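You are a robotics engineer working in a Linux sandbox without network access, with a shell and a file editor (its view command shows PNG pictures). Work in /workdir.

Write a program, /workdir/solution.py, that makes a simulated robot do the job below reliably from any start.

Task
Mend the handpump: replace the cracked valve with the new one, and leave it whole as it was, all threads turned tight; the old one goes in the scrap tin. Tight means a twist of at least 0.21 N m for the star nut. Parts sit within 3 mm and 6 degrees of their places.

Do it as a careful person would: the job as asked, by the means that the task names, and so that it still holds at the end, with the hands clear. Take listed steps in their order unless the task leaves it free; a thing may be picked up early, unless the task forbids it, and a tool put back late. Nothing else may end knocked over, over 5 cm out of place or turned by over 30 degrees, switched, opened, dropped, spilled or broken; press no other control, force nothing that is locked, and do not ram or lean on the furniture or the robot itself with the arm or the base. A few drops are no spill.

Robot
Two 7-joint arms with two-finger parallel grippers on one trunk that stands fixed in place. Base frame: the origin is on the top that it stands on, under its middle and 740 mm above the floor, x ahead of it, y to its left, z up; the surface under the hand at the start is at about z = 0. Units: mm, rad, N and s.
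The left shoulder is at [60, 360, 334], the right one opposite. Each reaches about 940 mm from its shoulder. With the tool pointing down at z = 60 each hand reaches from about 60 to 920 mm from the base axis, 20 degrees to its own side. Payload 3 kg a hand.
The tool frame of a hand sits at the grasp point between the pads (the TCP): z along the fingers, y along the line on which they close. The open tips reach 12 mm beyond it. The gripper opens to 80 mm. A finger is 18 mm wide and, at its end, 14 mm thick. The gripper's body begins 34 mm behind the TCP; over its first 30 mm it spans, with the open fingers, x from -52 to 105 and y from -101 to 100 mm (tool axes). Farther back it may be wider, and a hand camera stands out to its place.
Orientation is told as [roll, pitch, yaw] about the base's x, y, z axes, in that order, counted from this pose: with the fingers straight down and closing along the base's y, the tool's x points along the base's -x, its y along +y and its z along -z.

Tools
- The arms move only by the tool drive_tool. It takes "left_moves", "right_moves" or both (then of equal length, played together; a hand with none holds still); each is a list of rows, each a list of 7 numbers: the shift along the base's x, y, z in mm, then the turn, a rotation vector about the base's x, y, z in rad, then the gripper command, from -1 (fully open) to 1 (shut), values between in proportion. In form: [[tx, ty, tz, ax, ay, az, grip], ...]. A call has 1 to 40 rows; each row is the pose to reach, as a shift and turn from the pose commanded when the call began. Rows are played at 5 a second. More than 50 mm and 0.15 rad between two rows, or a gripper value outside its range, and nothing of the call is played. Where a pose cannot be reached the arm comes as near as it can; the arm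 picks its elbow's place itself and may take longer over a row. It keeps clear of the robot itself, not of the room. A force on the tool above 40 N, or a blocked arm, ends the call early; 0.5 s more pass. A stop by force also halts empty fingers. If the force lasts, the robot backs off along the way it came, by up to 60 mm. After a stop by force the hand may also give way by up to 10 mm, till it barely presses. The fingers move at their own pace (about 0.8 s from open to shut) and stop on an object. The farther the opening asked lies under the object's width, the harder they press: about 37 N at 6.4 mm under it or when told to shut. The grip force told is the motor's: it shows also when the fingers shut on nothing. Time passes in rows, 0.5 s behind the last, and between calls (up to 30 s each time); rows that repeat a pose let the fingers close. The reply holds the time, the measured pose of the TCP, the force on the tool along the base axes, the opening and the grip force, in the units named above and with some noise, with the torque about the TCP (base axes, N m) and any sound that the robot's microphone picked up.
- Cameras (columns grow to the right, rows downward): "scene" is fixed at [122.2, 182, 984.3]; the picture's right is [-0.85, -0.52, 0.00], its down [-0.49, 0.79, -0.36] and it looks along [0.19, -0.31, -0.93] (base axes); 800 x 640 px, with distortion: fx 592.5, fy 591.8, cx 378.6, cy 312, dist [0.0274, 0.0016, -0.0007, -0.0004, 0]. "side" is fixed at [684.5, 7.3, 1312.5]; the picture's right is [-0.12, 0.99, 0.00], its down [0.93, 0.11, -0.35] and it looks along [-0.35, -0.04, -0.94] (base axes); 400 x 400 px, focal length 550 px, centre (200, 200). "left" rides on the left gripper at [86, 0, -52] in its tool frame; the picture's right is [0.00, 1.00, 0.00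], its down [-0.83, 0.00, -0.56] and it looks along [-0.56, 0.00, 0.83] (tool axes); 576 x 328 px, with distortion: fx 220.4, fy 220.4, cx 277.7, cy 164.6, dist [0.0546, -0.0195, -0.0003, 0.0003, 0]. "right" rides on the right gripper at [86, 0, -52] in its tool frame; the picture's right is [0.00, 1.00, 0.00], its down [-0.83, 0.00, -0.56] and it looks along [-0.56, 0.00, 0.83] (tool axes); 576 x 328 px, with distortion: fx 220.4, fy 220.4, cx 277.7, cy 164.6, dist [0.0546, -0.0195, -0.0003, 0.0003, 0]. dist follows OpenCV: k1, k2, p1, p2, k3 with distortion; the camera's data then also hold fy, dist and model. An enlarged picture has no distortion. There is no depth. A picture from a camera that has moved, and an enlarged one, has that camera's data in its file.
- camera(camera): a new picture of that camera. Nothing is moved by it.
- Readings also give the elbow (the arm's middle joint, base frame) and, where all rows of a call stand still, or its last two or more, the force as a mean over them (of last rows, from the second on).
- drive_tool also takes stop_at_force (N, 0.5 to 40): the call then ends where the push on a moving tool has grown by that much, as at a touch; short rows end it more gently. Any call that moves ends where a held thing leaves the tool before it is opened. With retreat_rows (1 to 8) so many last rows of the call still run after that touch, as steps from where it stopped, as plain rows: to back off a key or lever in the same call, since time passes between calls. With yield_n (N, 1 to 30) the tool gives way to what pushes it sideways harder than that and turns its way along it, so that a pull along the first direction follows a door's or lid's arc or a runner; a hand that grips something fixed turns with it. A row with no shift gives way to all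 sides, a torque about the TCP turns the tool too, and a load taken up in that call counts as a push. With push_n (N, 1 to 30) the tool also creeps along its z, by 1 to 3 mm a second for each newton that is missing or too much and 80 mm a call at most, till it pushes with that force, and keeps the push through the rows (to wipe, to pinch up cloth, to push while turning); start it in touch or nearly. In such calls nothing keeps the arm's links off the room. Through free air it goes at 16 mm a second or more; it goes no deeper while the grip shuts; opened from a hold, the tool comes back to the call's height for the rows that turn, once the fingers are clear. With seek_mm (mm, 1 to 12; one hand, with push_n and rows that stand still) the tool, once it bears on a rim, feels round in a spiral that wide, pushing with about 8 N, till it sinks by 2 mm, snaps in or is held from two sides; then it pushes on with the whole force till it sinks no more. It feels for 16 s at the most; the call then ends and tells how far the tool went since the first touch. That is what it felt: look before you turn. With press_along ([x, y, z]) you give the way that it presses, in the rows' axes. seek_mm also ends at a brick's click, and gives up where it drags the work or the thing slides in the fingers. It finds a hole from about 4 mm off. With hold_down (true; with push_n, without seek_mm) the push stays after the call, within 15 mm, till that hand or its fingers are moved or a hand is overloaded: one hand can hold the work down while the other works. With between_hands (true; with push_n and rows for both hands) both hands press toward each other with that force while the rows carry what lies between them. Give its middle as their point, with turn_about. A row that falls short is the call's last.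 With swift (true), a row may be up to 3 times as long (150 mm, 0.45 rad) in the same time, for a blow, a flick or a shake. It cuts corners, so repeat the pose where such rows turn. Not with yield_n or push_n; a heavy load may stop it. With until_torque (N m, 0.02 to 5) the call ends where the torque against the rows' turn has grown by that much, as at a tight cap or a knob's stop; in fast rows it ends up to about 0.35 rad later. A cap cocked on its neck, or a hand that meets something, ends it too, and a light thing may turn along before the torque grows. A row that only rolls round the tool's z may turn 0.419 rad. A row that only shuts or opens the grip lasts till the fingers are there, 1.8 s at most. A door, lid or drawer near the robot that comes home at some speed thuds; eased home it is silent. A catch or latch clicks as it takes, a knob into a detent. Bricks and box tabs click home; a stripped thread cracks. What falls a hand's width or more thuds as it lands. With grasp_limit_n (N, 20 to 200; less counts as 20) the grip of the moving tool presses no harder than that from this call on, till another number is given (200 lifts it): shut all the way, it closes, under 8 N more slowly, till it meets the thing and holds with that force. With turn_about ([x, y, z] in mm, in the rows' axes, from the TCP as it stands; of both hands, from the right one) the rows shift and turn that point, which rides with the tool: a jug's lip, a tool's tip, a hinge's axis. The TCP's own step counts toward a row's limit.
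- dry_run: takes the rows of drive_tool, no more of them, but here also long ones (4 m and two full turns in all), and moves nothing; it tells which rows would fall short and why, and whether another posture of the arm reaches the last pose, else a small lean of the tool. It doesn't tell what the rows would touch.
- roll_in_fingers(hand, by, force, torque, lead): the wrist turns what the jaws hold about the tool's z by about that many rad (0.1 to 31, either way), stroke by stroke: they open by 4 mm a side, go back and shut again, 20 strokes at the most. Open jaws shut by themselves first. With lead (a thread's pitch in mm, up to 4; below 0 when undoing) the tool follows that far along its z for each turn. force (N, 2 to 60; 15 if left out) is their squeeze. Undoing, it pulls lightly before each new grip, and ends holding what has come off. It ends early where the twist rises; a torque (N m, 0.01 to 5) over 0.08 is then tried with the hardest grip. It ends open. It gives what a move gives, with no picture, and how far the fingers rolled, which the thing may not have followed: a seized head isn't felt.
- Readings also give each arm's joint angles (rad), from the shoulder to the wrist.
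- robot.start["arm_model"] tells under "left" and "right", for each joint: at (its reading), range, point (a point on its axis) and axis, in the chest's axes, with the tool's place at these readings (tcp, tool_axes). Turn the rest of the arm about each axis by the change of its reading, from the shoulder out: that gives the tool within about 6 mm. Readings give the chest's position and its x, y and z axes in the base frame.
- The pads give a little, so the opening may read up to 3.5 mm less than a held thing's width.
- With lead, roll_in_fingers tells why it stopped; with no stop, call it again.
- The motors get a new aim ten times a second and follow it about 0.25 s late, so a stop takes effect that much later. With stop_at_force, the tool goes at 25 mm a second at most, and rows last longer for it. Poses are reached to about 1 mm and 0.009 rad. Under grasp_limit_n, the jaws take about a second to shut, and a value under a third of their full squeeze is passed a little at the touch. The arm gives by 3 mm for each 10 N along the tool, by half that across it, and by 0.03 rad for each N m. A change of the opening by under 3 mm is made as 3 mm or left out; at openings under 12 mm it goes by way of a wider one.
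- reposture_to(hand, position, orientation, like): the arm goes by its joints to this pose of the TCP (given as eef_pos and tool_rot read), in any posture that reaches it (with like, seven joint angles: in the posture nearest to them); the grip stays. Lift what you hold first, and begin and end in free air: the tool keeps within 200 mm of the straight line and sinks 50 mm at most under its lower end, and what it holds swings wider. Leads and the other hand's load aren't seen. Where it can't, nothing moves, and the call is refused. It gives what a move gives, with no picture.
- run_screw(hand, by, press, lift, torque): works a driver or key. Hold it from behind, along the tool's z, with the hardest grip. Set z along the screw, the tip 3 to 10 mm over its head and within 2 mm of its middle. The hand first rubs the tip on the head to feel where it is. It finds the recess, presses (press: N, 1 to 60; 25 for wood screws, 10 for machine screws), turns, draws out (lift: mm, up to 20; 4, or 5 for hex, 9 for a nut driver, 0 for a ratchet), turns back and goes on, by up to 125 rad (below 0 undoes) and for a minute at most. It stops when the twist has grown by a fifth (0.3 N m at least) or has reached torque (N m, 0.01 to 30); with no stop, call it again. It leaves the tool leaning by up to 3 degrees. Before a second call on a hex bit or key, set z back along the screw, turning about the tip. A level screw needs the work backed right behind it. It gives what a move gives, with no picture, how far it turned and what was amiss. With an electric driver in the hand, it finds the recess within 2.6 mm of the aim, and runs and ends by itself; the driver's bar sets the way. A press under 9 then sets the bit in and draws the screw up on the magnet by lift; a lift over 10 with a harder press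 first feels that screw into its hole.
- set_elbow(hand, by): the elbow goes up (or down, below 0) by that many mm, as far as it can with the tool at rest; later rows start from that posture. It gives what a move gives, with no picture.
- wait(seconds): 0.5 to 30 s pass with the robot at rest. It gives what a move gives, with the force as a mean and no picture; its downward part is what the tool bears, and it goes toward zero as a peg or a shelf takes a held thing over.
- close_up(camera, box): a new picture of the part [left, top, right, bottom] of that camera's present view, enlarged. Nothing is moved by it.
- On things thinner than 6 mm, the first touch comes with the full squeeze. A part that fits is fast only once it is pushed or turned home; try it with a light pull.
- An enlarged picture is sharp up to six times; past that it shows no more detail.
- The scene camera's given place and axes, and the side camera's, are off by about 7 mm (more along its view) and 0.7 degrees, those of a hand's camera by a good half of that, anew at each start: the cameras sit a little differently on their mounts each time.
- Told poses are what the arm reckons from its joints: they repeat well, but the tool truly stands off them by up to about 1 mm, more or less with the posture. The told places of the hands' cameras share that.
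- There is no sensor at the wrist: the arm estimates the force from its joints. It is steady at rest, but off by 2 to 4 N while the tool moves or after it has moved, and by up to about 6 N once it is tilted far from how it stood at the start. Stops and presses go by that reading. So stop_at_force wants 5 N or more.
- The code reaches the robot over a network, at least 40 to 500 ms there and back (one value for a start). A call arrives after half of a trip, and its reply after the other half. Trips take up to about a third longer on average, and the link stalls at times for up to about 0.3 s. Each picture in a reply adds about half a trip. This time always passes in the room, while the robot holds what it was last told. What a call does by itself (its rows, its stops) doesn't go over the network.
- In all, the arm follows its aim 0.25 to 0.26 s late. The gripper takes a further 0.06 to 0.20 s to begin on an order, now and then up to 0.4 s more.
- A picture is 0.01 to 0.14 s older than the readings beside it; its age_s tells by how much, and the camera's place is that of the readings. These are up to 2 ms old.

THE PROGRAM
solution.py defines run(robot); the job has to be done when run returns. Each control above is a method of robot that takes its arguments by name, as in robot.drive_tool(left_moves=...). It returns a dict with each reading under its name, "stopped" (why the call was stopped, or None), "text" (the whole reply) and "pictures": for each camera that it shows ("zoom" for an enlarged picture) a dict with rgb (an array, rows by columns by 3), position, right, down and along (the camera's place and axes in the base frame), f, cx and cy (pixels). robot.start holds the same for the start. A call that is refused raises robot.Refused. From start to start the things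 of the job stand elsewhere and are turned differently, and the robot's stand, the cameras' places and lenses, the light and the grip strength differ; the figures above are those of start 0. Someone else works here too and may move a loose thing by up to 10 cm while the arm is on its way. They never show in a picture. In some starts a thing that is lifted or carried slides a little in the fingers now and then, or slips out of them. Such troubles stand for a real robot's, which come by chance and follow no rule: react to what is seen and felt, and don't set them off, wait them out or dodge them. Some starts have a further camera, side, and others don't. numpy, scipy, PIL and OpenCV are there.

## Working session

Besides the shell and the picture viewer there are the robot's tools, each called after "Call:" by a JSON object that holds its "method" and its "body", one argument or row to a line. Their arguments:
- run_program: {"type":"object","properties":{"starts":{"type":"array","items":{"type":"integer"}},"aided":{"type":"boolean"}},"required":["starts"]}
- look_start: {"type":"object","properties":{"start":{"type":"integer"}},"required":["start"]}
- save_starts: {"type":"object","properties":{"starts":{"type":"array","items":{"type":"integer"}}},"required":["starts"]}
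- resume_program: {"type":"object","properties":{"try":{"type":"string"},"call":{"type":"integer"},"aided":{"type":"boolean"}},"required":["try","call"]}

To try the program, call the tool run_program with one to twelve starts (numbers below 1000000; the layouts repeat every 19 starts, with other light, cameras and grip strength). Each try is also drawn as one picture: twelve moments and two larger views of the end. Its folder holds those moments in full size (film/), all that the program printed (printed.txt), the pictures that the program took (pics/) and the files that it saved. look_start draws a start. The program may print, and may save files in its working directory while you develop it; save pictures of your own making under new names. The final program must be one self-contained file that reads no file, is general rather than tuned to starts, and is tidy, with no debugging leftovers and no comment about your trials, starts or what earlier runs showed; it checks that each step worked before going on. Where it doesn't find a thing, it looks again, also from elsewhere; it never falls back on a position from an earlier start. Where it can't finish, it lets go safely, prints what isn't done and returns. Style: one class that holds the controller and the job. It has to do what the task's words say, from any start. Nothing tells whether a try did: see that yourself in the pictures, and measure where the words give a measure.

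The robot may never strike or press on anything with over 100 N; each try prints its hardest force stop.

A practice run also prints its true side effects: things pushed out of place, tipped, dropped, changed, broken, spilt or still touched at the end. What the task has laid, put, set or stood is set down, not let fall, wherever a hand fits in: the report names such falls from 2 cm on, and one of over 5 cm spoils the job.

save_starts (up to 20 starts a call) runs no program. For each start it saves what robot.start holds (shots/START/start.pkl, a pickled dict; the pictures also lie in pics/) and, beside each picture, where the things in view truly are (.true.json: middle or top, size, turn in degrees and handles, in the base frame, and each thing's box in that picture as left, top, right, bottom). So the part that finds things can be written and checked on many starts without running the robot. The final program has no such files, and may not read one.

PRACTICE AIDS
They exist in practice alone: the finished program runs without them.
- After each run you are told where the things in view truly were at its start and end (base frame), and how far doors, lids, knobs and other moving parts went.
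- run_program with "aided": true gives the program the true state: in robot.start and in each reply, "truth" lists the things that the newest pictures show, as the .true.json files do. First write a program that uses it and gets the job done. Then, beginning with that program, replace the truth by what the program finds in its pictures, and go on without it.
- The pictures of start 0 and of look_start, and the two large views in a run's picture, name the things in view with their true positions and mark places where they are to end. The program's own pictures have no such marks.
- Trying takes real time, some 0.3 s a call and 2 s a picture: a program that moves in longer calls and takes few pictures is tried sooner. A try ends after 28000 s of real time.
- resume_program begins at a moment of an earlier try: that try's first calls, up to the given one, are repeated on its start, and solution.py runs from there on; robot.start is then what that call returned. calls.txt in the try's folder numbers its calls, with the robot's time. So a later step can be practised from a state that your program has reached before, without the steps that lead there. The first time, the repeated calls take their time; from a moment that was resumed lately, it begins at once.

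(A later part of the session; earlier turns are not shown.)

```bash
cd /workdir/dev && sed -n 420,900p core.py
```

```text
        rots = [turn(yaw) for yaw in headings]
    elif model is BARREL:
        rots = [turn(yaw, rad(tilt)) @ turn(rad(spin)) for yaw in headings for tilt, spins in BARREL_RESTS.items() for spin in spins]
    else:
        rots = [turn(0), turn(0, np.pi)] + [turn(yaw, rad(tilt)) for yaw in headings for tilt in (25, 58, 90, 140)]
    return [frame(point - rot @ model["middle"], rot) for rot in rots]


def grounded(model, at, moves):
    """The frame raised out of the table; or set on it, if the moves keep its height."""
    height = lowest(model, at)
    return frame(at[:3, 3] - [0, 0, min(height, 0) if moves[:, 2].any() else height], at[:3, :3])


def climb(score, at, moves, pivot, tries, rng):
    """A random search with shrinking steps for the frame with the best score."""
    best, at = score(at)
    for size in np.geomspace(1, 0.06, tries):
        step = size * (rng.normal(size=len(moves)) * (rng.random(len(moves)) < 0.55)) @ moves
        value, trial = score(nudge(at, step, put(at, pivot)))
        if value > best:
            best, at = value, trial
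    return best, at


def hidden(points, eye, things):
    covered = np.zeros(len(points), bool)
    for model, at in things:
        local, source = put(np.linalg.inv(at), points), put(np.linalg.inv(at), eye)
        for piece in model["solids"]:
            normals, offsets = piece["planes"][:, :3], piece["planes"][:, 3] + 0.25
            a, b = local @ normals.T + offsets, normals @ source + offsets
            share = a / np.where(a == b, 1e-9, a - b)
            covered |= np.where(a > b, share, 0).max(1).clip(0) < np.where(a <= b, share, 1).min(1).clip(max=1)
    return covered


def edge_points(model, at, view, blockers):
    """Points (in the shape's frame) on its visible outlines and marks, and the normals in the picture."""
    curves = [piece["points"][cv2.convexHull(project(view, put(at, piece["points"])).astype(np.float32),
                                             returnPoints=False).ravel()] for piece in model["solids"]] + model["marks"]
    a, b = np.vstack(curves), np.vstack([np.roll(curve, -1, 0) for curve in curves])
    along = project(view, put(at, b)) - project(view, put(at, a))
    length = np.linalg.norm(along, axis=1).clip(1e-6, 1500)
    ends = np.cumsum(length)
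    spots = np.arange(1, ends[-1], np.clip(ends[-1] / 300, 2, 8))
    k = np.searchsorted(ends, spots)
    points = b[k] + (a[k] - b[k]) * ((ends[k] - spots) / length[k])[:, None]
    normals = along[k, ::-1] * [-1, 1] / np.linalg.norm(along[k], axis=1, keepdims=True).clip(1e-6)
    pixels = project(view, put(at, points))
    keep = ((pixels > 12) & (pixels < np.array(view["lab"].shape[1::-1]) - 12)).all(1)
    keep[keep] = ~hidden(put(at, points[keep]), view["eye"][:3, 3], [(model, at)] + blockers)
    return points[keep], normals[keep]


def nearest_edges(view, pixels, normals, reach):
    """How far along each normal the likeliest edge lies, and how clear it is (0 to 1)."""
    steps = np.arange(-int(reach) - 3, int(reach) + 4.0)
    lines = pixels[:, None] + steps[:, None] * normals[:, None]
    profile = sum(sample(view["lab"], lines + side * normals[:, None, ::-1] * [-1, 1]) for side in (-2, 0, 2)) / 3
    slope = np.linalg.norm((profile[:, 2:] - profile[:, :-2]) * [0.6, 1, 1], axis=2)
    before, here, after, steps = slope[:, :-2], slope[:, 1:-1], slope[:, 2:], steps[2:-2]
    strength = here * (here >= before) * (here >= after)
    best = np.arange(len(pixels)), (np.sqrt(strength) * np.exp(-0.5 * (steps / reach) ** 2)).argmax(1)
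    bend = np.minimum(before[best] - 2 * here[best] + after[best], -1e-6)
    return steps[best[1]] + np.clip(0.5 * (before[best] - after[best]) / bend, -0.5, 0.5), np.clip(strength[best] / 6, 0, 1)


def fit_edges(place, count, reaches):
    """Fits unknowns of unit spread to edges. place(x) lists (shape, frame, view, blockers).

    Returns the unknowns and the share of the outlines that lies on edges in the pictures.
    """
    x, share = np.zeros(count), 0.0
    for reach in reaches:
        found, limits, weights, hits = {}, [], [], []
        for k, (model, at, view, blockers) in enumerate(place(x)):
            points, normals = edge_points(model, at, view, blockers)
            if len(points) >= 8:
                pixels, scale = project(view, put(at, points)), scale_at(view, put(at, points).mean(0))
                error = 0.5 + 0.25 * scale
                shift, clear = nearest_edges(view, pixels, normals, max(2, reach * scale))
                found[k] = points, normals / error, pixels + normals * shift[:, None]
                weights.append(clear * min(1, 40 / len(points)))
                limits.append(np.full(len(points), max(1, 0.3 * reach * scale / error)))
                hits.append((np.abs(shift) < 1.6 * error) * np.minimum(1, 1.6 * clear))
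        if not found:
            return x, 0.0
        weights, limits, share = np.concatenate(weights), np.concatenate(limits), np.concatenate(hits).mean()

        def misses(unknowns):
            return np.concatenate([((project(view, put(at, found[k][0])) - found[k][2]) * found[k][1]).sum(1)
                                   for k, (_, at, view, _) in enumerate(place(unknowns)) if k in found])
        miss, step = misses(x), np.zeros(count)
        slope = np.stack([(misses(x + 0.01 * unit) - miss) / 0.01 for unit in np.eye(count)], 1)
        for k in range(6):
            weight = weights / (1 + ((miss + slope @ step) / (limits * max(1, 3 - k))) ** 2)
            step = -np.linalg.solve(slope.T @ (slope * weight[:, None]) + np.eye(count), slope.T @ (weight * miss) + x)
        x = x + step
    return x, share


def standing(shift, spin=0.0):
    """Moves of a thing that keeps its height and stays upright."""
    return np.diag([shift, shift, 0, 0, 0, spin])[[0, 1, 5]]


def tumbling(shift, spin):
    return np.diag([shift] * 3 + [spin] * 3)


# ---------------------------------------------------------------- the controller and the job

class Mender:
    def __init__(self, robot):
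        self.robot, self.now = robot, robot.start
        self.rng = np.random.default_rng(0)
        self.where = {"robot": np.eye(4)}               # the frames of the things that stand
        self.load = {}                                  # hand: (name, frame in the tool, width)
        self.mount = {hand: CAMERA for hand in SIDE}    # how each camera truly sits in its tool
        self.shift = {hand: np.zeros(3) for hand in SIDE}   # makes both arms agree on the pump's place
        self.bias = {hand: np.zeros(3) for hand in SIDE}    # makes a tool's readings agree with its camera's
        self.table_tone, self.overview = {}, []
        self.threaded = {hand + " nut" for hand in SIDE}
        self.refusals = {}
        self.pose = {hand: np.zeros(6) for hand in SIDE}
        self.aim, self.opening = {}, {hand: self.gap(hand) for hand in SIDE}
        for hand in SIDE:
            self.take_reading(hand)

    # ------------------------------------------------------------ moving

    def gap(self, hand):
        return self.now[hand + "_finger_gap"]

    def tool(self, hand):
        return frame(self.now[hand + "_eef_pos"] + self.bias[hand] + self.shift[hand],
                     Rotation.from_euler("xyz", self.now[hand + "_tool_rot"]).as_matrix() @ DOWN)

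    def take_reading(self, hand, at=None):
        """Counts further moves from the measured pose."""
        at, yaw = self.tool(hand) if at is None else at, self.pose[hand][3]
        yaw += wrap(np.arctan2(-at[0, 1], at[1, 1]) - yaw)
        tilt, roll = np.arctan2(-at[2, 0], -at[2, 2]), np.arcsin(at[2, 1])
        self.aim[hand], self.pose[hand] = at, np.array([*at[:3, 3], yaw, tilt, roll])

    def rows(self, hand, steps):
        aim = self.aim[hand]
        return [[*map(float, pose[:3] - aim[:3, 3]),
                 *map(float, Rotation.from_matrix(tool_frame(pose)[:3, :3] @ aim[:3, :3].T).as_rotvec()),
                 float(np.clip(1 - gap / 40, -1, 1))] for pose, gap in steps]

    def play(self, hand, steps, **options):
        """Plays (pose, opening) steps; False if they were stopped. Raises if the load is lost."""
        while steps:
            count = 1
            while count < min(40, len(steps)) and abs(steps[count][0][3] - self.pose[hand][3]) < 2.6:
                count += 1
            self.now = self.robot.drive_tool(**{hand + "_moves": self.rows(hand, steps[:count])}, **options)
            (pose, self.opening[hand]), steps = steps[count - 1], steps[count:]
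            self.aim[hand], self.pose[hand] = tool_frame(pose), pose.copy()
            stopped = self.now["stopped"]
            if stopped:
                self.take_reading(hand)
            if hand in self.load and (self.gap(hand) < self.load[hand][2] - 8 or "left the tool" in (stopped or "")):
                raise RuntimeError("the %s has left the fingers" % self.load.pop(hand)[0])
            if stopped:
                return False
        return True

    def move(self, hand, *poses, gap=None, step=40.0, rest=0, **options):
        path = trace([self.pose[hand], *poses], step, 0.135) + [poses[-1]] * rest
        return self.play(hand, [(pose, self.opening[hand] if gap is None else gap) for pose in path], **options)

    def grip(self, hand, gap):
        self.play(hand, [(self.pose[hand], gap)] * 2)
        return self.gap(hand)

    def touch_down(self, hand, pose):
        """Lowers the load until it bears; returns how far above the pose that is."""
        if self.move(hand, pose + 5 * UP, step=4, stop_at_force=12):
            self.move(hand, pose - 12 * UP, step=1.3, stop_at_force=8)
        self.take_reading(hand)
        return self.pose[hand][2] - pose[2]

    # ------------------------------------------------------------ planning

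    def things(self, *skip):
        return [(SHAPES[name], at) for name, at in self.where.items() if name not in skip]

    def room(self, poses, points, things=None):
        """The least distance of points that ride with the tool from the things and the table."""
        points = np.vstack([put(tool_frame(pose), points) for pose in poses])
        return min(points[:, 2].min(), distance(points, self.things() if things is None else things))

    def strain(self, hand, pose):
        """How awkward a pose is for the arm; infinite where it is out of the question."""
        wrist = backed(pose, 207)[:3]
        reach = wrist - [60, 360 * SIDE[hand], 334]
        span = np.linalg.norm(reach)
        twist = abs(pose[3] - np.arctan2(reach[1], reach[0]) + SIDE[hand] * np.pi / 4)
        if not 225 < span < 800 or twist > 2.5:
            return np.inf
        outward = (pose[:2] - wrist[:2]) @ reach[:2] / np.linalg.norm(reach[:2]) / 207
        cramped = max(0, 410 - span, 280 - np.hypot(wrist[0] - 60, wrist[1] + 360 * SIDE[hand]), 190 - np.hypot(*wrist[:2]))
        return (cramped / 30 + max(0, span - 600) / 100 + 2 * max(0, twist - 1.3) + 0.2 * twist
                + 2 * abs(pose[4]) + 3 * abs(pose[5]) + 8 * max(0, outward - 0.15))

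    def crowding(self, pose, gap, things, rise=60):
        """How tightly the hand sits among things at a pose, behind it and above it; infinite if it touches."""
        poses = [pose + height * UP for height in {0, 0.4 * rise, rise}] + [backed(pose, length) for length in (20, 45, 70, 95)]
        if self.room(poses, finger_points(gap), things) < 1.5:
            return np.inf
        room = self.room(poses, PALM, things)
        return max(0, 25 - room) / 5 if room > 4 else np.inf

    def dry_run(self, hand, poses):
        steps = [(pose, self.opening[hand]) for pose in trace([self.pose[hand], *poses], 400, 1.5)]
        return self.robot.dry_run(**{hand + "_moves": self.rows(hand, steps)})["text"]

    def route(self, hand, goal, then=()):
        """Corners of a clear way to the goal, from where the arm can go on to the further poses."""
        points = np.vstack([PALM, finger_points(self.gap(hand))])
        if hand in self.load:
            points = np.vstack([points, put(self.load[hand][1], SKINS[self.load[hand][0]])])
        start = max((self.pose[hand] + rise * UP for rise in range(0, 70, 8)),
                    key=lambda pose: min(12, self.room([pose], points)))
        ends = max(1, min(self.room([start], points), self.room([goal], points)) - 1.5)
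        ways, refusals = [[start, *way] for way in detours(start, goal)], 0
        for need in sorted({min(ends, 20), min(ends, 6)}, reverse=True):
            for way in list(ways):
                path = trace(way, 20, 0.15)
                if all(self.room(path[k:k + 3], points) >= need for k in range(0, len(path), 3)):
                    verdict = self.dry_run(hand, way + list(then))
                    if IN_REACH in verdict:
                        return way
                    ways, refusals = [other for other in ways if other is not way], refusals + 1
                    if refusals >= 10 or "no clear posture" in verdict:
                        return None
        return None

    def travel(self, hand, goal, way=None):
        way = way or self.route(hand, goal)
        if way is None:
            raise RuntimeError("the %s hand has no clear way" % hand)
        if not self.move(hand, *way, step=25 if hand in self.load else 40):
            raise RuntimeError("the %s hand was stopped on its way" % hand)
        if np.linalg.norm(self.tool(hand)[:3, 3] - goal[:3]) > 1.5:
            self.take_reading(hand)
            self.move(hand, goal, step=15)
            if np.linalg.norm(self.tool(hand)[:3, 3] - goal[:3]) > 5:
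                self.take_reading(hand)
                raise RuntimeError("the %s hand fell short" % hand)

    def go(self, hand, goal):
        """Travels to the goal if there is a way to it."""
        if np.abs((self.pose[hand] - goal) * [1, 1, 1, 100, 100, 100]).max() < 3:
            return True
        way = self.route(hand, goal)
        if way:
            self.travel(hand, goal, way)
        return bool(way)

    def stand_by(self, hand):
        return any(self.go(hand, high_pose(hand, *post)) for post in STANDBYS)

    def make_way_for(self, hand):
        self.stand_by("left" if hand == "right" else "right")

    # ------------------------------------------------------------ seeing

    def view(self, hand, point=None, radius=0.0):
        """A picture of a hand's camera: whole, or enlarged about a point (None if that is out of view)."""
        if point is None:
            view = read_picture(self.robot.camera(camera=hand)["pictures"][hand])
        else:
            whole = dict(next(view for view in self.overview if view["hand"] == hand), eye=self.tool(hand) @ self.mount[hand])
            pixel, size = project(whole, point), np.array(whole["lab"].shape[1::-1])
            if (pixel < 0).any() or (pixel > size).any():
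                return None
            half = np.clip(radius * scale_at(whole, point), 28, size[1] / 2 - 4) * size / size[1]
            pixel = np.clip(pixel, half, size - half)
            part = [int(k) for k in (*(pixel - half), *(pixel + half))]
            view = read_picture(self.robot.close_up(camera=hand, box=part)["pictures"]["zoom"])
        tool = frame(self.shift[hand]) @ view["told"] @ np.linalg.inv(CAMERA)
        self.bias[hand] += tool[:3, 3] - self.tool(hand)[:3, 3]
        self.take_reading(hand, tool)
        table = self.table_tone.setdefault(hand, np.median(view["tone"][15:150, 200:380].reshape(-1, 3), axis=0))
        return dict(view, hand=hand, tool=tool, eye=tool @ self.mount[hand], tone=view["tone"] - table,
                    fingers=fingers(self.gap(hand)), load=self.load.get(hand))

    def blockers(self, name, view):
        """The (shape, frame) pairs that may hide a thing in a view; the fingers come last."""
        load = [(SHAPES[load[0]], view["tool"] @ load[1]) for load in [view["load"]] if load and load[0] != name]
        return self.things(name) + load + [(view["fingers"], view["tool"])]

    def close_views(self, hand, name, at):
        view = self.view(hand, middle(SHAPES[name], at), SHAPES[name]["size"] * 1.15 + 14)
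        return [view] if view else []

    def calibrate(self, hand, views, pump=None):
        """Finds how a camera sits on its hand, from the pads and from the pump; returns the pump's frame."""
        spread, moves = np.array([3, 3, 7, 0.005, 0.005, 0.005]), np.diag([4, 4, 1, 0, 0, 0.03])[[0, 1, 2, 5]]

        def unpack(x, error):
            return CAMERA @ nudge(error, x[:6] * spread, np.zeros(3)), pump is not None and nudge(pump, x[6:] @ moves, pump[:3, 3])

        def place(x, error):
            mount, at = unpack(x, error)
            items = []
            for view in views:
                view, grip = dict(view, eye=view["tool"] @ mount), view["fingers"]
                items.append((dict(grip, solids=grip["solids"][:2]), view["tool"], view, []))
                if pump is not None:
                    items.append((SHAPES["pump"], at, view, [(grip, view["tool"])] + self.things("base", "robot", *LOOSE)))
            return items
        starts, reaches = [np.linalg.inv(CAMERA) @ self.mount[hand]], (5, 4, 3, 2, 1.5, 1, 1)
        if pump is None:
            guesses = itertools.product(range(-6, 7, 2), range(-6, 7, 3), range(-10, 11, 5))
            starts, reaches = [frame(guess) for guess in guesses], (2, 2, 1.5, 1, 1)
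        fits = [(fit_edges(lambda x: place(x, error), 10, reaches), error) for error in starts]
        (x, share), error = max(fits, key=lambda fit: fit[0][1])
        if share < 0.35:
            raise RuntimeError("the %s camera's pictures do not fit the pads and the pump" % hand)
        self.mount[hand], at = unpack(x, error)
        for view in views:
            view["eye"] = view["tool"] @ self.mount[hand]
        return at

    def weighed(self, name, views, near):
        """The views with their evidence for a thing that is near that frame."""
        return [weigh(view, LOOKS[name], self.blockers(name, view), middle(LOOKS[name], near)) for view in views]

    def match(self, name, views, seeds, moves, keep=1, tries=120, pivot=None, settle=False):
        """The best few frames of a thing in weighed views: (evidence, share of the outline that agrees, frame)."""
        model = LOOKS[name]

        def score(at):
            at = grounded(model, at, moves) if settle else at
            value = sum(overlap(model, at, view)[0] / view["area"] for view in views)
            return value - (self.misfit(name, at) / 15 if settle and name in LOOSE else 0), at
        pivot = model["middle"] if pivot is None else pivot
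        ranked = sorted(map(score, seeds), key=lambda pair: -pair[0])
        ranked = [climb(score, at, moves, pivot, tries // 3, self.rng) for _, at in ranked[:4 * keep]]
        ranked = [climb(score, at, moves / 2, pivot, tries, self.rng) for _, at in sorted(ranked, key=lambda pair: -pair[0])[:keep]]
        return sorted([(value, max(overlap(model, at, view)[1] for view in views), at)
                       for value, at in ranked], key=lambda item: -item[0])

    def misfit(self, name, at):
        """How far a part that stood so would float in the air or lie within other things."""
        apart = distance(put(at, SKINS[name][::2]), self.things(name))
        return max(0, -apart - 2, min(apart - 3, lowest(SHAPES[name], at) - 1))

    def refine(self, name, views, at, moves, pivot=None):
        """The frame of a thing by its edges, and the share of them that the pictures bear out."""
        model = LOOKS[name]
        pivot, views = put(at, model["middle"] if pivot is None else pivot), [(view, self.blockers(name, view)) for view in views]
        x, share = fit_edges(lambda x: [(model, nudge(at, x @ moves, pivot), *view) for view in views], len(moves), (3, 2, 1.5, 1, 1))
        return nudge(at, x @ moves, pivot), share

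    def levelled(self, name, at):
        """The frame stood quite upright, and on the table, where it is so within the pictures' error."""
        model = SHAPES[name]
        if slant(at) * model["size"] < 2.5:
            at = frame(middle(model, at) - turn(heading(at)) @ model["middle"], turn(heading(at)))
            at[2, 3] *= at[2, 3] > 2.5
        return at

    def confirm(self, name, views):
        """Looks for a thing close to its known place and notes where it is; False if it is not there."""
        at, size = self.where[name], SHAPES[name]["size"]
        if not views:
            return False
        level = slant(at) < 1e-3 and min(abs(at[2, 3]), abs(at[2, 3] - SEAT_Z)) < 1e-3
        spin, weighed, fits = 2 / size * (name in ("barrel", "tin")), self.weighed(name, views, at), []
        coarse, fine = (standing(4, spin), standing(3, spin)) if level else (tumbling(1.5, 1 / size), tumbling(2, 1.5 / size))
        for doubt, seed in ((0, at), (0.12, spun(at, np.pi)))[:1 + (name == "barrel")]:
            value, agree, matched = self.match(name, weighed, [seed], coarse)[0]
            fits += [(*self.refine(name, views, start, fine), agree, np.log(max(value, 0.01)) - doubt) for start in (seed, matched)]
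        at, share, agree, _ = max(fits, key=lambda fit: fit[1] + fit[3])
        if share < (0.4 if agree > 0.2 or name == "tin" else 0.8):
            return False
        self.where[name] = self.levelled(name, at)
        return True

    def rough_places(self, name, views):
        """The frames in which whole pictures may show a thing, the likeliest first."""
        model, loose = LOOKS[name], name in LOOSE
        moves = tumbling(model["size"] / 5, 0.25) if loose else standing(model["size"] / 4, 0.2)
        if name == "leaflet":
            groups = [[frame([x, y, 0], turn(yaw)) for x in range(300, 650, 50) for y in range(-400, 401, 50)]
                      for yaw in (-0.5, 0, 0.5)]
        else:
            weighed = [weigh(view, model, self.blockers(name, view)) for view in views]
            groups = [attitudes(model, point, loose) for rise in (0, 50)[:1 + loose]
                      for point in peaks(model, weighed, int(model["middle"][2]) + rise, 4)]
        keep, places = 4 if name == "barrel" else 1, []
        found = [self.match(name, self.weighed(name, views, seeds[0]), seeds, moves, keep, settle=True)[0] for seeds in groups]
        for _, agree, at in sorted(found, key=lambda item: -item[0]):
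            point = middle(model, at)
            if (agree > 0.2 and (np.abs(point - WORKSPACE[0]) < WORKSPACE[1]).all()
                    and all(np.linalg.norm(point - middle(model, other)) > model["size"] for other in places)):
                places.append(at)
        return places

    def exact_place(self, name, views, rough):
        """The frame of a thing from enlarged pictures, and the share of its edges that they bear out."""
        model, size, loose = LOOKS[name], SHAPES[name]["size"], name in LOOSE
        moves = tumbling(size / 7, 0.2) if loose else standing(size / 7, 0.15)
        found, weighed = [(-np.inf, 0, rough)], self.weighed(name, views, rough)
        for _ in range(2):
            best = max(found, key=lambda item: item[0])[2]
            seeds = attitudes(model, middle(model, best), loose)
            found += self.match(name, weighed, [best] + seeds, moves, keep=3, tries=40 * len(moves), settle=True)
        best = max(found, key=lambda item: item[0])[2]
        if loose:
            for side in (1, -1):
                flat = [at for at in seeds if side * at[2, 2] > 0.99]
                found += self.match(name, weighed, flat, moves[[0, 1, 2, 5]], settle=True)
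        if name == "barrel":
            for spin in range(45, 360, 45):
                found += self.match(name, weighed, [spun(best, rad(spin))], moves / 2, settle=True)
        top = max(value for value, *_ in found)
        moves = tumbling(3, 2 / size) if loose else standing(4, 0.05)
        fits = [(*self.refine(name, views, at, moves), value / max(top, 0.01)) for value, _, at in found[1:]]
        at, share, _ = max(fits, key=lambda fit: fit[1] + fit[2] + 0.04 * (slant(fit[0]) < 0.1))
        return self.levelled(name, at), max(share, np.mean([self.refine(name, [view], at, standing(3))[1] for view in views]))

    def lookouts(self):
        """Gives the hands' pictures from where they are, then moves the free ones from one high pose to the next."""
        yield [self.view(hand) for hand in SIDE]
        for post in LOOKOUTS:
            hands = [hand for hand in SIDE if hand not in self.load
                     and np.abs(self.pose[hand] - high_pose(hand, *post)).max() > 3 and self.go(hand, high_pose(hand, *post))]
            if hands:
                yield [self.view(hand) for hand in hands]

    def find(self, *names):
        """Looks for things all over the table, from further places till each is well seen."""
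        whole, close, doubtful = [], {name: [] for name in names}, {}
        for views in self.lookouts():
            whole = whole[-2:] + views
            for name in (name for name in names if name not in self.where):
                fits = []
                for rough in self.rough_places(name, whole)[:3]:
                    at, share = self.inspect(name, rough, [view["hand"] for view in views], close[name])
                    if share > (0.68 if name in LOOSE else 0.3):
                        self.where[name] = at
                        break
                    if share > 0.45:
                        fits.append((share, at))
                if fits:
                    doubtful[name] = max(fits, key=lambda fit: fit[0])[1]
            if all(name in self.where for name in names):
                return
        self.where = {**doubtful, **self.where}
        for name in names:
            if name not in self.where and name != "leaflet":
                raise RuntimeError("the %s cannot be found" % name)

    def inspect(self, name, rough, hands, close):
        """Adds enlarged pictures of a rough place to the close ones; returns the frame in them and its share."""
        if name == "leaflet":
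            return rough, 1.0
        close += [view for hand in hands for view in self.close_views(hand, name, rough)]
        clear = {tuple(view["told"][:3, 3].round(-1)): view for view in close if self.shows(view, name, rough)}
        if not clear:
            return rough, 0.0
        at, share = self.exact_place(name, list(clear.values())[-4:], rough)
        return at, share if len(clear) > 1 or slant(at) == at[2, 3] == 0 else min(share, 0.5)

    def shows(self, view, name, at):
        """Whether a good part of a thing is within the view and not behind others."""
        points = put(at, SHAPES[name]["points"][::3])
        pixels = project(view, points)
        inside = ((pixels > 0) & (pixels < view["lab"].shape[1::-1])).all(1)
        return np.mean(inside & ~hidden(points, view["eye"][:3, 3], self.blockers(name, view))) > 0.4

    def survey(self):
        """Raises the hands, learns how their cameras sit, and finds the things of the job."""
        for hand in SIDE:
```

```bash
cd /workdir/dev && sed -n 900,1454p core.py
```

```text
        for hand in SIDE:
            self.move(hand, self.pose[hand] + UP * max(0, 345 - self.pose[hand][2]), gap=80)
            self.travel(hand, high_pose(hand, *LOOKOUTS[0]))
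        self.overview = [self.view(hand) for hand in SIDE]
        for view in self.overview:
            self.calibrate(view["hand"], [view])
        self.find("pump", "leaflet")
        self.note_pump(self.where.pop("pump"))
        self.find("tin", "new valve")

    def note_pump(self, at):
        self.where["base"] = at
        for name in ("barrel", *self.threaded):
            self.where[name] = self.home(name)

    def home(self, name):
        """A part's place in the whole pump."""
        if name.endswith("nut"):
            side = SIDE[name.split()[0]] * np.sign(self.where["base"][1, 1])
            return self.where["base"] @ frame([0, STUD_Y * side, NUT_Z])
        return self.where["base"] @ frame([0, 0, BARREL_Z if name == "barrel" else SEAT_Z])

    def check_load(self, hand, swung=0.0):
        """Measures how the held part sits in the fingers, where it may have slid or swung."""
        name, held, width = self.load[hand]
        views = self.close_views(hand, name, tool_frame(self.pose[hand]) @ held) or [self.view(hand)]
        axes = turn(self.pose[hand][3], 0, self.pose[hand][5])
        self.load[hand] = name, self.fit_load(name, held, views, axes, swung), width

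    def fit_load(self, name, held, views, axes, swung):
        """A held part's frame in the tool. A slide is likelier than a swing, and that than any other change."""
        tool, (ahead, across, up), size = views[0]["tool"], axes.T, SHAPES[name]["size"]
        at, pivot, fits = tool @ held, put(np.linalg.inv(held), PAD), []
        slides = np.pad([3 * up, size / 100 * ahead, 0.4 * across], ((0, 0), (0, 3)))
        swings = np.pad([0.06 * across, 0.04 * at[:3, 2] * (name == "barrel"), 0.01 * ahead], ((0, 0), (3, 0)))
        angles, weighed = np.linspace(0, swung, 1 + int(abs(swung) / 0.15)), self.weighed(name, views, at)
        for doubt, moves, angles in ((0, slides, [0]), (0.05, np.vstack([slides, swings]), angles),
                                     (0.1, tumbling(size / 12, 0.15), [*angles, -0.4, 0.4])):
            if doubt < 0.1 or max(fit[0] for fit in fits) < 0.6:
                seeds = [nudge(at, np.array([*-slide * size * up, *angle * across]), put(tool, PAD))
                         for slide in (0, 0.1, 0.2, 0.35) for angle in angles]
                for start in (at, self.match(name, weighed, seeds, moves, tries=40 * len(moves), pivot=pivot)[0][2]):
                    found, share = self.refine(name, views, start, moves, pivot)
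                    fits.append((share - doubt, found))
        share, at = max(fits, key=lambda fit: fit[0])
        return np.linalg.inv(tool) @ at if share > 0.3 else held

    # ------------------------------------------------------------ picking and placing

    def is_bare(self, points):
        """Whether the first pictures show nothing but table at the points."""
        tones = [sample(view["tone"], project(view, points[None]), 9)[0] for view in self.overview]
        return np.any([(np.abs(tone) < [0.1, 0.12, 0.9]).all(1) for tone in tones], axis=0).mean() > 0.95

    def elbow_room(self, name, at):
        """How far a part that stands there is from the other things, less what it needs."""
        points = put(at, SKINS[name][::3])
        least = distance(points, self.things(name)) - 40
        need = 185 if name == "barrel" else 115
        for other in ("base", "tin", "new valve", "old valve", "barrel"):
            if other != name and other in self.where:
                least = min(least, np.linalg.norm(at[:2, 3] - self.where[other][:2, 3]) - max(need, 150 * (other == "barrel")))
        return least

    def spots(self, name, start):
        """Free places on the table for a part, the best first: near, in the open, and with nothing on the way."""
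        found, model, base = [], SHAPES[name], self.where["base"]
        low, foot = self.things(name, "base", "barrel", "robot"), model["solids"][0]["points"][::4] * [1, 1, 0] @ base[:3, :3].T
        for x, y in itertools.product(range(150, 511, 20), range(-440, 441, 20)):
            at = frame([x, y, 0], base[:3, :3])
            if self.elbow_room(name, at) > 0 and self.is_bare(np.vstack([
                    ring(share * (model["size"] + 25), 0, x, y, 12) for share in (0.3, 0.65, 1)])):
                line = np.linspace([*start[:2], 12], [x, y, 12], 10)
                apart = np.linalg.norm(line[:, :2] - base[:2, 3], axis=1)
                crossing = 2.5 * (distance((line[2:, None] + foot).reshape(-1, 3), low) < 12) + 6 * (apart.min() < min(apart[0] - 8, 130))
                astray = max(0, -y * SIDE.get(name.split()[0], 0) - 100) / 20
                found.append((np.hypot(x - start[0], y - start[1]) / 100 + max(0, 300 - x) / 60 + crossing + astray, at))
        spots = []
        for cost, at in sorted(found, key=lambda item: item[0]):
            if all(np.linalg.norm(at[:2, 3] - other[:2, 3]) > 50 for _, other in spots):
                spots.append((cost, at))
        return spots

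    def target(self, name, goal):
        if goal == "tin":
            return self.where["tin"] @ frame([0, 0, TIN_FLOOR])
        return self.home(name) @ frame([0, 0, THREAD * name.endswith("nut")])

    def has_arrived(self, name, goal):
        at = self.where[name]
        if goal == "aside":
            return slant(at) < 0.05 and at[2, 3] < 3 and self.elbow_room(name, at) > -20
        off = np.linalg.inv(self.where["tin"] if goal == "tin" else self.home(name)) @ at
        if goal == "tin":
            return (np.abs(middle(SHAPES[name], off)) < [40, 25, 24]).all()
        return np.linalg.norm(off[:3, 3]) < 2.6 and slant(off) < 0.07 and (name != "barrel" or abs(heading(off)) < 0.07)

    def swing(self, hand):
        """The yaws between which a hand turns its nut, clockwise end first."""
        inner = wrap(2 * heading(self.where["base"])) / 2 - SIDE[hand] * rad(91)
        return sorted([inner, inner - SIDE[hand] * STROKE])

    def leanings(self, name, held, start, goal):
        """(cost, tilt, roll) to put down a held part: upright, so that it falls upright, or lying as it was taken."""
        upright, barrel = upright_tilt(held), name == "barrel"
        if goal == "tin":
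            options = [(0, upright, 0), (0, wrap(upright + np.pi), 0)]
        elif goal == "pump":
            options = [(0, upright, 0)] if abs(upright) < (0.3 if barrel else 0.65) else []
        else:
            shorts = (0, 0.12, 0.24) if barrel else np.arange(0, 3, 0.12)
            options = [(8 * short + 12 * np.searchsorted(SHAPES[name]["tips"], short), upright - np.sign(upright) * short, 0)
                       for short in shorts if short == 0 or abs(upright) - short > 0.55]
            if barrel and slant(tool_frame(start) @ held) > 0.6:
                options.append((15, *start[4:]))
        return [option for option in options if abs(option[1]) < 1.4]

    def placing_yaws(self, hand, name, goal, at, stood, tilt):
        """The yaws at which a hand may set down a part that would stand so at a yaw of 0."""
        if name == "barrel" and (goal == "pump" or abs(tilt) < 0.2 > slant(stood)):
            return heading(at) - heading(stood) + np.arange(-2, 3, 2 if goal == "pump" else 1) * np.pi
        if name.endswith("nut") and goal == "pump":
            return self.swing(hand)[1:] if name.startswith(hand) and abs(tilt - NUT_TILT) < 0.2 else []
        return -SIDE[hand] * rad(np.arange(-150, 256, 30 if goal == "aside" else 15))

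    def end_grip(self, name, at):
        """(strain, pose) of the easiest grip that takes a lying part from its top end."""
        point, tilt = (put(at, [0, 0, 120]), 0.7) if name == "barrel" else ([*at[:2, 3], 18], 0.55)
        poses = [pad_pose(point, np.arctan2(at[1, 2], at[0, 2]) + k * np.pi, tilt if k % 2 else -tilt)
                 for k in range(-2, 3) if k % 2 or at[2, 2] > -0.15 or name != "barrel"]
        return min(((self.strain(hand, pose), pose) for hand in SIDE for pose in poses), key=lambda grip: grip[0])

    def placings(self, hand, name, held, width, start, goal, spots):
        """Ways to put down a part that is held at the start pose: (cost, its frame, the hand's pose), best first."""
        model, things, options, gap = SHAPES[name], self.things(name), [], clear_gap(name, width)
        for extra, tilt, roll in self.leanings(name, held, start, goal):
            foot = self.target(name, goal)[:3, 3] if goal == "pump" else np.zeros(3)
            level, group = holding_pose(model, held, foot, 0, tilt, roll), []
            stood = tool_frame(level) @ held
            if self.crowding(level, gap, []) == np.inf:
                continue
            for cost, at in spots if goal == "aside" else [(0, self.target(name, goal))]:
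                for yaw in self.placing_yaws(hand, name, goal, at, stood, tilt):
                    pose = np.array([*at[:3, 3] + turn(yaw) @ (level[:3] - foot), yaw, tilt, roll])
                    effort = self.strain(hand, pose) + (1 if name == "barrel" else 0.4) * abs(yaw - start[3])
                    if goal == "aside" and slant(stood) > model["tips"][0] and effort < np.inf:
                        effort += 2 * self.end_grip(name, tool_frame(pose) @ held)[0] + 2 * self.rng.random()
                    group.append((extra + cost + effort, at, pose))
            options += sorted(group, key=lambda option: option[0])[:60]

        def tightness(at, pose):
            laid = tool_frame(pose) @ held
            apart = distance(put(laid, SKINS[name]), things) if goal == "aside" else FAR
            poses = [pose] + ([self.end_grip(name, laid)[1]] if goal == "aside" and slant(laid) > model["tips"][0] else [])
            return sum(self.crowding(pose, gap, things) for pose in poses) + (FAR - apart) / 20 if apart > 15 else np.inf
        return cheapest(options, tightness)

    def grasps(self, name, goal):
        """Ways to take a part, best first: (cost, hand, pose, height, width, the best poses to put it at the goal)."""
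        at, model, options, sequels = self.where[name], SHAPES[name], [], {}
        spots = self.spots(name, middle(model, at))[:16] if goal == "aside" else None
        tilts = [(0, tilt) for tilt in (np.arange(-60, 61, 7.5) if slant(at) > 0.1 else (0, 12.5, 25))]
        if slant(at) < 0.1 and name != "barrel":
            tilts += [(2.5, tilt) for tilt in (36, 50, -25, -36, -50)]
        for (rank, (height, width)), (yaw, roll), (cost, tilt) in itertools.product(enumerate(model["grips"]), jaw_lines(at), tilts):
            pose = pad_pose(put(at, [0, 0, height]), yaw, rad(tilt), roll)
            cost += 1.5 * min(rank, 2) + 8 * abs(turn(yaw, 0, roll)[:, 1] @ at[:3, 0]) * (name == "barrel")
            options += [(cost + self.strain(hand, pose), hand, pose, height, width, []) for hand in SIDE]

        def further_cost(hand, pose, height, width, ends):
            held = np.linalg.inv(tool_frame(pose)) @ at
            if distance(jaw_sweep(width), [(model, held)]) < 2.5 or distance(PALM, [(model, held)]) < 6:
                return np.inf
            cost = self.crowding(pose, min(80, width + 22), self.things(name))
            if cost == np.inf:
                return cost
            key = (hand, height, round(pose[3]), round(upright_tilt(held) / 0.13), round(2 * held[1, 0]) * (name == "barrel"))
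            if key not in sequels:
                sequels[key] = list(itertools.islice(self.placings(hand, name, held, width, pose, goal, spots), 4))
            ends += [end for total, _, end in sequels[key] if total < sequels[key][0][0] + 3]
            return cost + (sequels[key][0][0] if ends else np.inf)
        return cheapest(options, further_cost)

    def can_go_on(self, hand, way, pose, ends):
        """Whether the arm, having gone the way to the pose, can go on to one of the end poses."""
        return any(IN_REACH in self.dry_run(hand, way + [pose, pose + 100 * UP, end + 80 * UP, end]) for end in ends)

    def pick(self, name, goal):
        """Takes a part and lifts it, after two looks at it; returns without it if it is not where it was."""
        at, above = self.where[name], 70 if name == "barrel" else 110
        plans = (itertools.islice(self.grasps(name, plan), 150) for plan in dict.fromkeys((goal, "aside")))
        for _, hand, pose, height, width, ends in itertools.chain.from_iterable(plans):
            self.make_way_for(hand)
            way = self.route(hand, backed(pose, above), [pose])
            if way and (slant(at) < 0.3 or self.can_go_on(hand, way, pose, ends)):
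                break
        else:
            self.push_out(name, self.where.pop(name))
            raise RuntimeError("no hand could take the %s where it lay" % name)
        self.travel(hand, backed(pose, above), way)
        views = []
        for length in (above, 40):
            self.move(hand, backed(pose, length), gap=min(80, width + 22), step=20, rest=1)
            views += self.close_views(hand, name, self.where[name])
            if not self.confirm(name, views):
                self.move(hand, backed(pose, above))
                del self.where[name]
                return
            new = self.where[name]
            shift = put(new, [0, 0, height]) - put(at, [0, 0, height])
            if np.linalg.norm(shift) > 8 or new[:3, 2] @ at[:3, 2] < 0.98 or new[:3, 0] @ at[:3, 0] < 0.8:
                return
            spin = wrap(heading(new) - heading(at)) if name == "barrel" and slant(at) < 0.1 else 0
            pose, at = pose + [*shift, spin, 0, 0], new
        if not self.move(hand, backed(pose, 35), pose, step=5, rest=1, stop_at_force=15):
            del self.where[name]
            raise RuntimeError("the hand met something on its way down to the " + name)
        del self.where[name]
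        if abs(self.grip(hand, 0) - width + 1) > (4 if slant(at) < 0.1 else 9):
            raise RuntimeError("the jaws did not shut on the " + name)
        self.load[hand] = name, gripped(pose, at, height), width
        rise = 44 if slant(at) < 0.1 else 30 + 0.9 * SHAPES[name]["size"]
        if not self.move(hand, pose + rise * UP, step=6, rest=2):
            del self.load[hand]
            raise RuntimeError("the %s does not lift" % name)
        self.check_load(hand, pose[4] - upright_tilt(self.load[hand][1]) if name == "barrel" else 0)

    def pushes(self, name, at):
        """Ways to push a part toward the open with the shut fingertips, best first: (cost, hand, first pose, last pose)."""
        model, points, things, options = SHAPES[name], put(at, SKINS[name]), self.things(), []
        centre = middle(model, at) * [1, 1, 0] + [0, 0, lowest(model, at) + 14]
        for way in ring(1, 0, n=16):
            rooms = [distance(points + length * way, things) for length in (0, 8, 20, 50)]
            if min(rooms) < min(rooms[0], 0) - 1.5:
                continue
< truncated lines 236-264 >
...lf, hand, goal):
        """Carries the held part to the goal, or aside if it cannot go there as it is held, and sets it down."""
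        name, held, width = self.load[hand]
        model, way = SHAPES[name], None
        self.make_way_for(hand)
        for goal in dict.fromkeys((goal, "aside")):
            spots = self.spots(name, self.pose[hand]) if goal == "aside" else None
            above = {"aside": 24, "tin": 60, "pump": 26 if name.endswith("nut") else 44}[goal]
            for _, at, pose in self.placings(hand, name, held, width, self.pose[hand], goal, spots):
                way = self.route(hand, pose + above * UP, [pose])
                if way:
                    break
            if way:
                break
        else:
            raise RuntimeError("there is no way to put down the " + name)
        self.travel(hand, pose + above * UP, way)
        if goal == "tin":
            if not self.confirm("tin", [self.view(hand)]):
                del self.where["tin"]
                return
            at = self.target(name, goal)
            if np.linalg.norm(at[:2, 3] - pose[:2]) > 25:
                return
        for attempt in range(3):
            pose = self.line_up(hand, at, pose, above, goal == "pump")
            high = self.touch_down(hand, pose)
            if goal == "pump" and high > 2.8 and (attempt or name.endswith("nut")):
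                high = self.feel_in(hand, pose)
            if high < (2.8 if goal == "pump" else 9 + model["size"] / 5):
                break
            self.move(hand, self.pose[hand] + 16 * UP, pose + above * UP, step=8)
        else:
            self.refusals[name] = True
            raise RuntimeError("the %s does not go down into its place" % name)
        if name.endswith("nut") and goal == "pump":
            self.catch_thread(hand)
        else:
            self.let_go(hand)

    def line_up(self, hand, at, pose, above, exact):
        """Looks at the load and brings it right over its place; returns the pose that sets it down."""
        for _ in range(3):
            before = upright_tilt(self.load[hand][1])
            self.check_load(hand)
            name, held, _ = self.load[hand]
            swing = wrap(upright_tilt(held) - before)
            if abs(swing) > 0.2:
                raise RuntimeError("the %s has swung in the fingers" % name)
            yaw, tilt, roll = pose[3:] + [0, swing, 0]
            if name == "barrel" and exact:
                yaw += wrap(heading(at) - heading(tool_frame([0, 0, 0, yaw, tilt]) @ held))
            pose = holding_pose(SHAPES[name], held, at[:3, 3], yaw, tilt, roll)
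            moved = np.abs((pose + above * UP - self.pose[hand]) * [1, 1, 0.3, 60, 60, 60]).max()
            self.move(hand, pose + above * UP, step=8, rest=1)
            if moved < 2 or not exact:
                break
        return pose

    def feel_in(self, hand, pose):
        """Feels round for the hole with a part that bears on a rim; returns its height above the pose, if it is over it."""
        self.play(hand, [(self.pose[hand], 0)] * 2, push_n=8, seek_mm=4, press_along=[0, 0, -1])
        self.take_reading(hand)
        off = self.pose[hand] - pose
        return off[2] if np.hypot(*off[:2]) < 6 else FAR

    def let_go(self, hand):
        """Opens the hand, draws it off, and looks whether the part stands as it was put."""
        name, held, width = self.load.pop(hand)
        at = tool_frame(self.pose[hand]) @ held
        self.grip(hand, clear_gap(name, width))
        self.where[name], views = self.levelled(name, at), []
        for length in (45, 50):
            self.move(hand, backed(self.pose[hand], length), step=15, rest=1)
            views += self.close_views(hand, name, at)
        if not self.confirm(name, views):
            del self.where[name]

    def recover(self, trouble=None):
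        """Looks how the loads sit now; opens and raises each hand that holds nothing and is low."""
        if trouble:
            print("Trouble: %s." % trouble)
        for hand in SIDE:
            if hand in self.load:
                self.check_load(hand)
            elif self.pose[hand][2] < 300:
                self.grip(hand, min(80, max(self.gap(hand) + 12, 45)))
                for _ in range(3):
                    if self.room([backed(self.pose[hand], 40)], PALM) > 3:
                        self.move(hand, backed(self.pose[hand], 40), step=10)

    def bring(self, name, goal):
        """Gets a part aside, into the tin or onto the pump, whatever becomes of it on the way."""
        self.refusals = {}
        for _ in range(24):
            hand = next((hand for hand, load in self.load.items() if load[0] == name), None)
            try:
                missing = [other for other in ("tin", name)[:1 if hand else 2] if other not in self.where]
                if missing:
                    self.find(*missing)
                elif hand:
                    self.place(hand, "aside" if self.refusals.pop(name, False) else goal)
                elif name in self.threaded or self.has_arrived(name, goal):
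                    return
                else:
                    self.pick(name, goal)
            except (RuntimeError, self.robot.Refused) as trouble:
                self.recover(trouble)
        raise RuntimeError("the %s could not be put in its place" % name)

    # ------------------------------------------------------------ the nuts

    def nut_pose(self, hand, rise, yaw):
        """The pose that holds a nut that stands so far up its stud."""
        return pad_pose(put(self.home(hand + " nut"), [0, 0, NUT["grips"][0][0] + rise]), yaw, NUT_TILT)

    def stroke(self, hand, rise, start, end, squeeze=0):
        """Steps that let go of the nut at the end yaw, swing back, take it and turn it to there."""
        arc = [self.nut_pose(hand, rise, yaw) for yaw in np.linspace(start, end, 4)]
        return [(pose, 39) for pose in arc[::-1] + arc[:1]] + [(pose, squeeze) for pose in arc + arc[-1:]]

    def work(self, hand, steps):
        """Plays strokes. After a stop it lets go and returns gently to their last pose."""
        if self.play(hand, steps, swift=True):
            return True
        self.grip(hand, 42)
        self.move(hand, steps[-1][0], step=5)
        return False

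    def is_fast(self, hand):
        """Whether the held nut resists a light pull."""
        pose = self.pose[hand]
        self.move(hand, pose + 2.8 * UP, rest=2)
        fast = self.tool(hand)[2, 3] - pose[2] < 1.7 or self.now[hand + "_wrist_force"][2] < -4.5
        if fast:
            self.move(hand, pose)
        return fast

    def sight_nut(self, hand):
        """Comes down to above a nut, with looks at the pump that set the camera and the arm's reckoning right."""
        name, views = hand + " nut", [view for view in self.overview if view["hand"] == hand]
        over = self.nut_pose(hand, 160, np.mean(self.swing(hand)))
        self.grip(hand, 60)
        for pose in (over + [0, 0, 0, SIDE[hand] * 0.8, -NUT_TILT, 0], over + [0, 0, 0, -SIDE[hand] * 0.5, -NUT_TILT, 0], over - 115 * UP):
            if self.go(hand, pose):
                self.move(hand, pose)
                views += [self.view(hand)] + [view for view in [self.view(hand, middle(NUT, self.home(name)), 45)] if view]
                seen = self.calibrate(hand, views, self.where["base"])
                if len(self.threaded) == 2:
                    self.note_pump(frame([*seen[:2, 3], 0], seen[:3, :3]))
                shift = (self.home(name) - seen @ np.linalg.inv(self.where["base"]) @ self.home(name))[:3, 3]
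                self.shift[hand] += shift
                self.take_reading(hand, frame(shift) @ self.aim[hand])
                for view in views:
                    view["tool"], view["eye"] = frame(shift) @ view["tool"], frame(shift) @ view["eye"]

    def undo(self, hand):
        """Turns a nut off its stud and ends holding it."""
        name, (clockwise, anticlockwise) = hand + " nut", self.swing(hand)
        self.make_way_for(hand)
        self.sight_nut(hand)
        self.travel(hand, self.nut_pose(hand, 40, (clockwise + anticlockwise) / 2))
        if not self.move(hand, self.nut_pose(hand, 25, clockwise), self.nut_pose(hand, 0, clockwise), gap=46, step=5, stop_at_force=15):
            raise RuntimeError("the hand met something on its way down to the " + name)
        if abs(self.grip(hand, 0) - 30) > 3:
            raise RuntimeError("the jaws did not shut on the " + name)
        self.move(hand, *[self.nut_pose(hand, 0, yaw) for yaw in np.linspace(clockwise, anticlockwise, 7)[1:]])
        done = 1
        while self.gap(hand) > 35 or self.is_fast(hand):
            if done > 2 * STROKES:
                raise RuntimeError("the %s does not come off" % name)
            count = int(np.clip(STROKES - 2 - done, 1, 4))
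            self.work(hand, [step for k in range(done + 1, done + count + 1)
                             for step in self.stroke(hand, THREAD * min(1, k / STROKES), clockwise, anticlockwise)])
            done += count
        self.threaded.remove(name)
        del self.where[name]
        pose = self.nut_pose(hand, THREAD, anticlockwise)
        self.load[hand] = name, np.linalg.inv(tool_frame(pose)) @ self.target(name, "pump"), 31
        try:
            self.move(hand, pose + 14 * UP, step=4)
            self.move(hand, self.nut_pose(hand, 30, (clockwise + anticlockwise) / 2) + [0, 18 * SIDE[hand], 0, 0, 0, 0], step=15)
        except RuntimeError as trouble:
            self.recover(trouble)

    def catch_thread(self, hand):
        """Turns the nut that bears on its stud, under a light push, till it resists a pull."""
        name, (clockwise, anticlockwise) = self.load.pop(hand)[0], self.swing(hand)
        centre = self.home(name)[:3, 3]
        pose = self.pose[hand] - 1.5 * UP
        arc = [np.array([*(centre + turn(angle) @ (pose[:3] - centre)), pose[3] + angle, *pose[4:]]) for angle in np.linspace(0, -STROKE, 7)]
        self.move(hand, *arc, arc[-1] + 1.5 * UP)
        for _ in range(10):
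            if self.gap(hand) < 35 and self.is_fast(hand):
                self.threaded.add(name)
                self.where[name] = self.target(name, "pump")
                return
            self.move(hand, self.nut_pose(hand, THREAD, clockwise), step=2)
            steps = self.stroke(hand, THREAD, anticlockwise, clockwise)
            self.work(hand, steps[:6] + [(pose - 1.5 * UP, gap) for pose, gap in steps[5:]] + steps[-1:])
            if self.gap(hand) < 25:
                raise RuntimeError("the %s has fallen off its stud" % name)
        self.load[hand] = name, np.linalg.inv(tool_frame(self.pose[hand])) @ self.target(name, "pump"), 31
        self.refusals[name] = True
        self.move(hand, self.pose[hand] + 20 * UP, step=4)
        raise RuntimeError("the %s does not catch its thread" % name)

    def twist(self, hand):
        return -float(self.tool(hand)[:3, 2] @ self.now[hand + "_wrist_torque"]) / np.cos(NUT_TILT)

    def tighten(self, hand):
        """Runs a started nut down with a light grip, then turns it by small steps till it is tight."""
        name, (clockwise, anticlockwise) = hand + " nut", self.swing(hand)
        self.grip(hand, 39)
        self.move(hand, self.nut_pose(hand, THREAD, clockwise), step=3)
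        for done in range(1, STROKES - 4, 4):
            self.work(hand, [step for k in range(done + 1, done + 5)
                             for step in self.stroke(hand, THREAD * (1 - k / STROKES), anticlockwise, clockwise, 27)])
        twists = [0.0]
        for _ in range(24):
            self.work(hand, self.stroke(hand, 0, anticlockwise, clockwise)[:5])
            for yaw in np.linspace(anticlockwise, clockwise, 5)[1:]:
                self.grip(hand, 0)
                self.move(hand, self.nut_pose(hand, 0, yaw), rest=1)
                held = self.twist(hand)
                self.grip(hand, 39)
                twists.append(held - self.twist(hand))
                if min(twists[-2:]) > TIGHT and np.mean(twists[-2:]) > TIGHT + TWIST_ERROR:
                    return self.leave_nut(hand)
        raise RuntimeError("the %s does not come tight" % name)

    def leave_nut(self, hand):
        """Draws the hand off a tight nut and looks whether that is down on the flange."""
        name, yaw = hand + " nut", np.mean(self.swing(hand))
        self.grip(hand, 46)
        self.move(hand, self.nut_pose(hand, 0, yaw), self.nut_pose(hand, 40, yaw), step=12, rest=1)
        at = self.where[name] = self.home(name)
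        views, lift = self.close_views(hand, name, at), 3 * UP[None]
        at, share = self.refine(name, views, self.match(name, self.weighed(name, views, at), [at], lift)[0][2], lift)
        if share > 0.4 and at[2, 3] > NUT_Z + 2:
            raise RuntimeError("the %s is tight before it is down" % name)

    # ------------------------------------------------------------ the job

    def steps(self):
        yield "finding the things", self.survey
        for hand in SIDE:
            yield "undoing the %s nut" % hand, lambda hand=hand: self.undo(hand)
            yield "laying the %s nut aside" % hand, lambda hand=hand: self.bring(hand + " nut", "aside")
        yield "lifting off the barrel", lambda: self.bring("barrel", "aside")
        yield "putting the cracked valve in the tin", self.scrap_valve
        yield "seating the new valve", lambda: self.bring("new valve", "pump")
        yield "putting the barrel back", lambda: self.bring("barrel", "pump")
        for hand in SIDE:
            yield "starting the %s nut" % hand, lambda hand=hand: self.bring(hand + " nut", "pump")
            yield "tightening the %s nut" % hand, lambda hand=hand: self.tighten(hand)

    def scrap_valve(self):
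        self.where["old valve"] = self.home("old valve")
        self.bring("old valve", "tin")

    def mend(self):
        steps = list(self.steps())
        try:
            while steps:
                steps[0][1]()
                print("Done: %s." % steps.pop(0)[0])
        except (RuntimeError, self.robot.Refused) as trouble:
            print("Stopped: %s. Not done: %s." % (trouble, "; ".join(text for text, _ in steps)))
        self.clear_away()

    def clear_away(self):
        """Sets down what is still held and takes the hands out of the way."""
        for action in (self.lay_aside, self.lay_down_here, lambda hand: self.recover(), self.stand_by):
            for hand in SIDE:
                try:
                    action(hand)
                except (RuntimeError, self.robot.Refused) as trouble:
                    print("While clearing away: %s." % trouble)

    def lay_aside(self, hand):
        if hand in self.load:
            self.place(hand, "aside")

    def lay_down_here(self, hand):
        if hand in self.load:
            self.move(hand, self.pose[hand] * (1 - UP), step=5, stop_at_force=10)
            self.let_go(hand)


def run(robot):
    Mender(robot).mend()
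```

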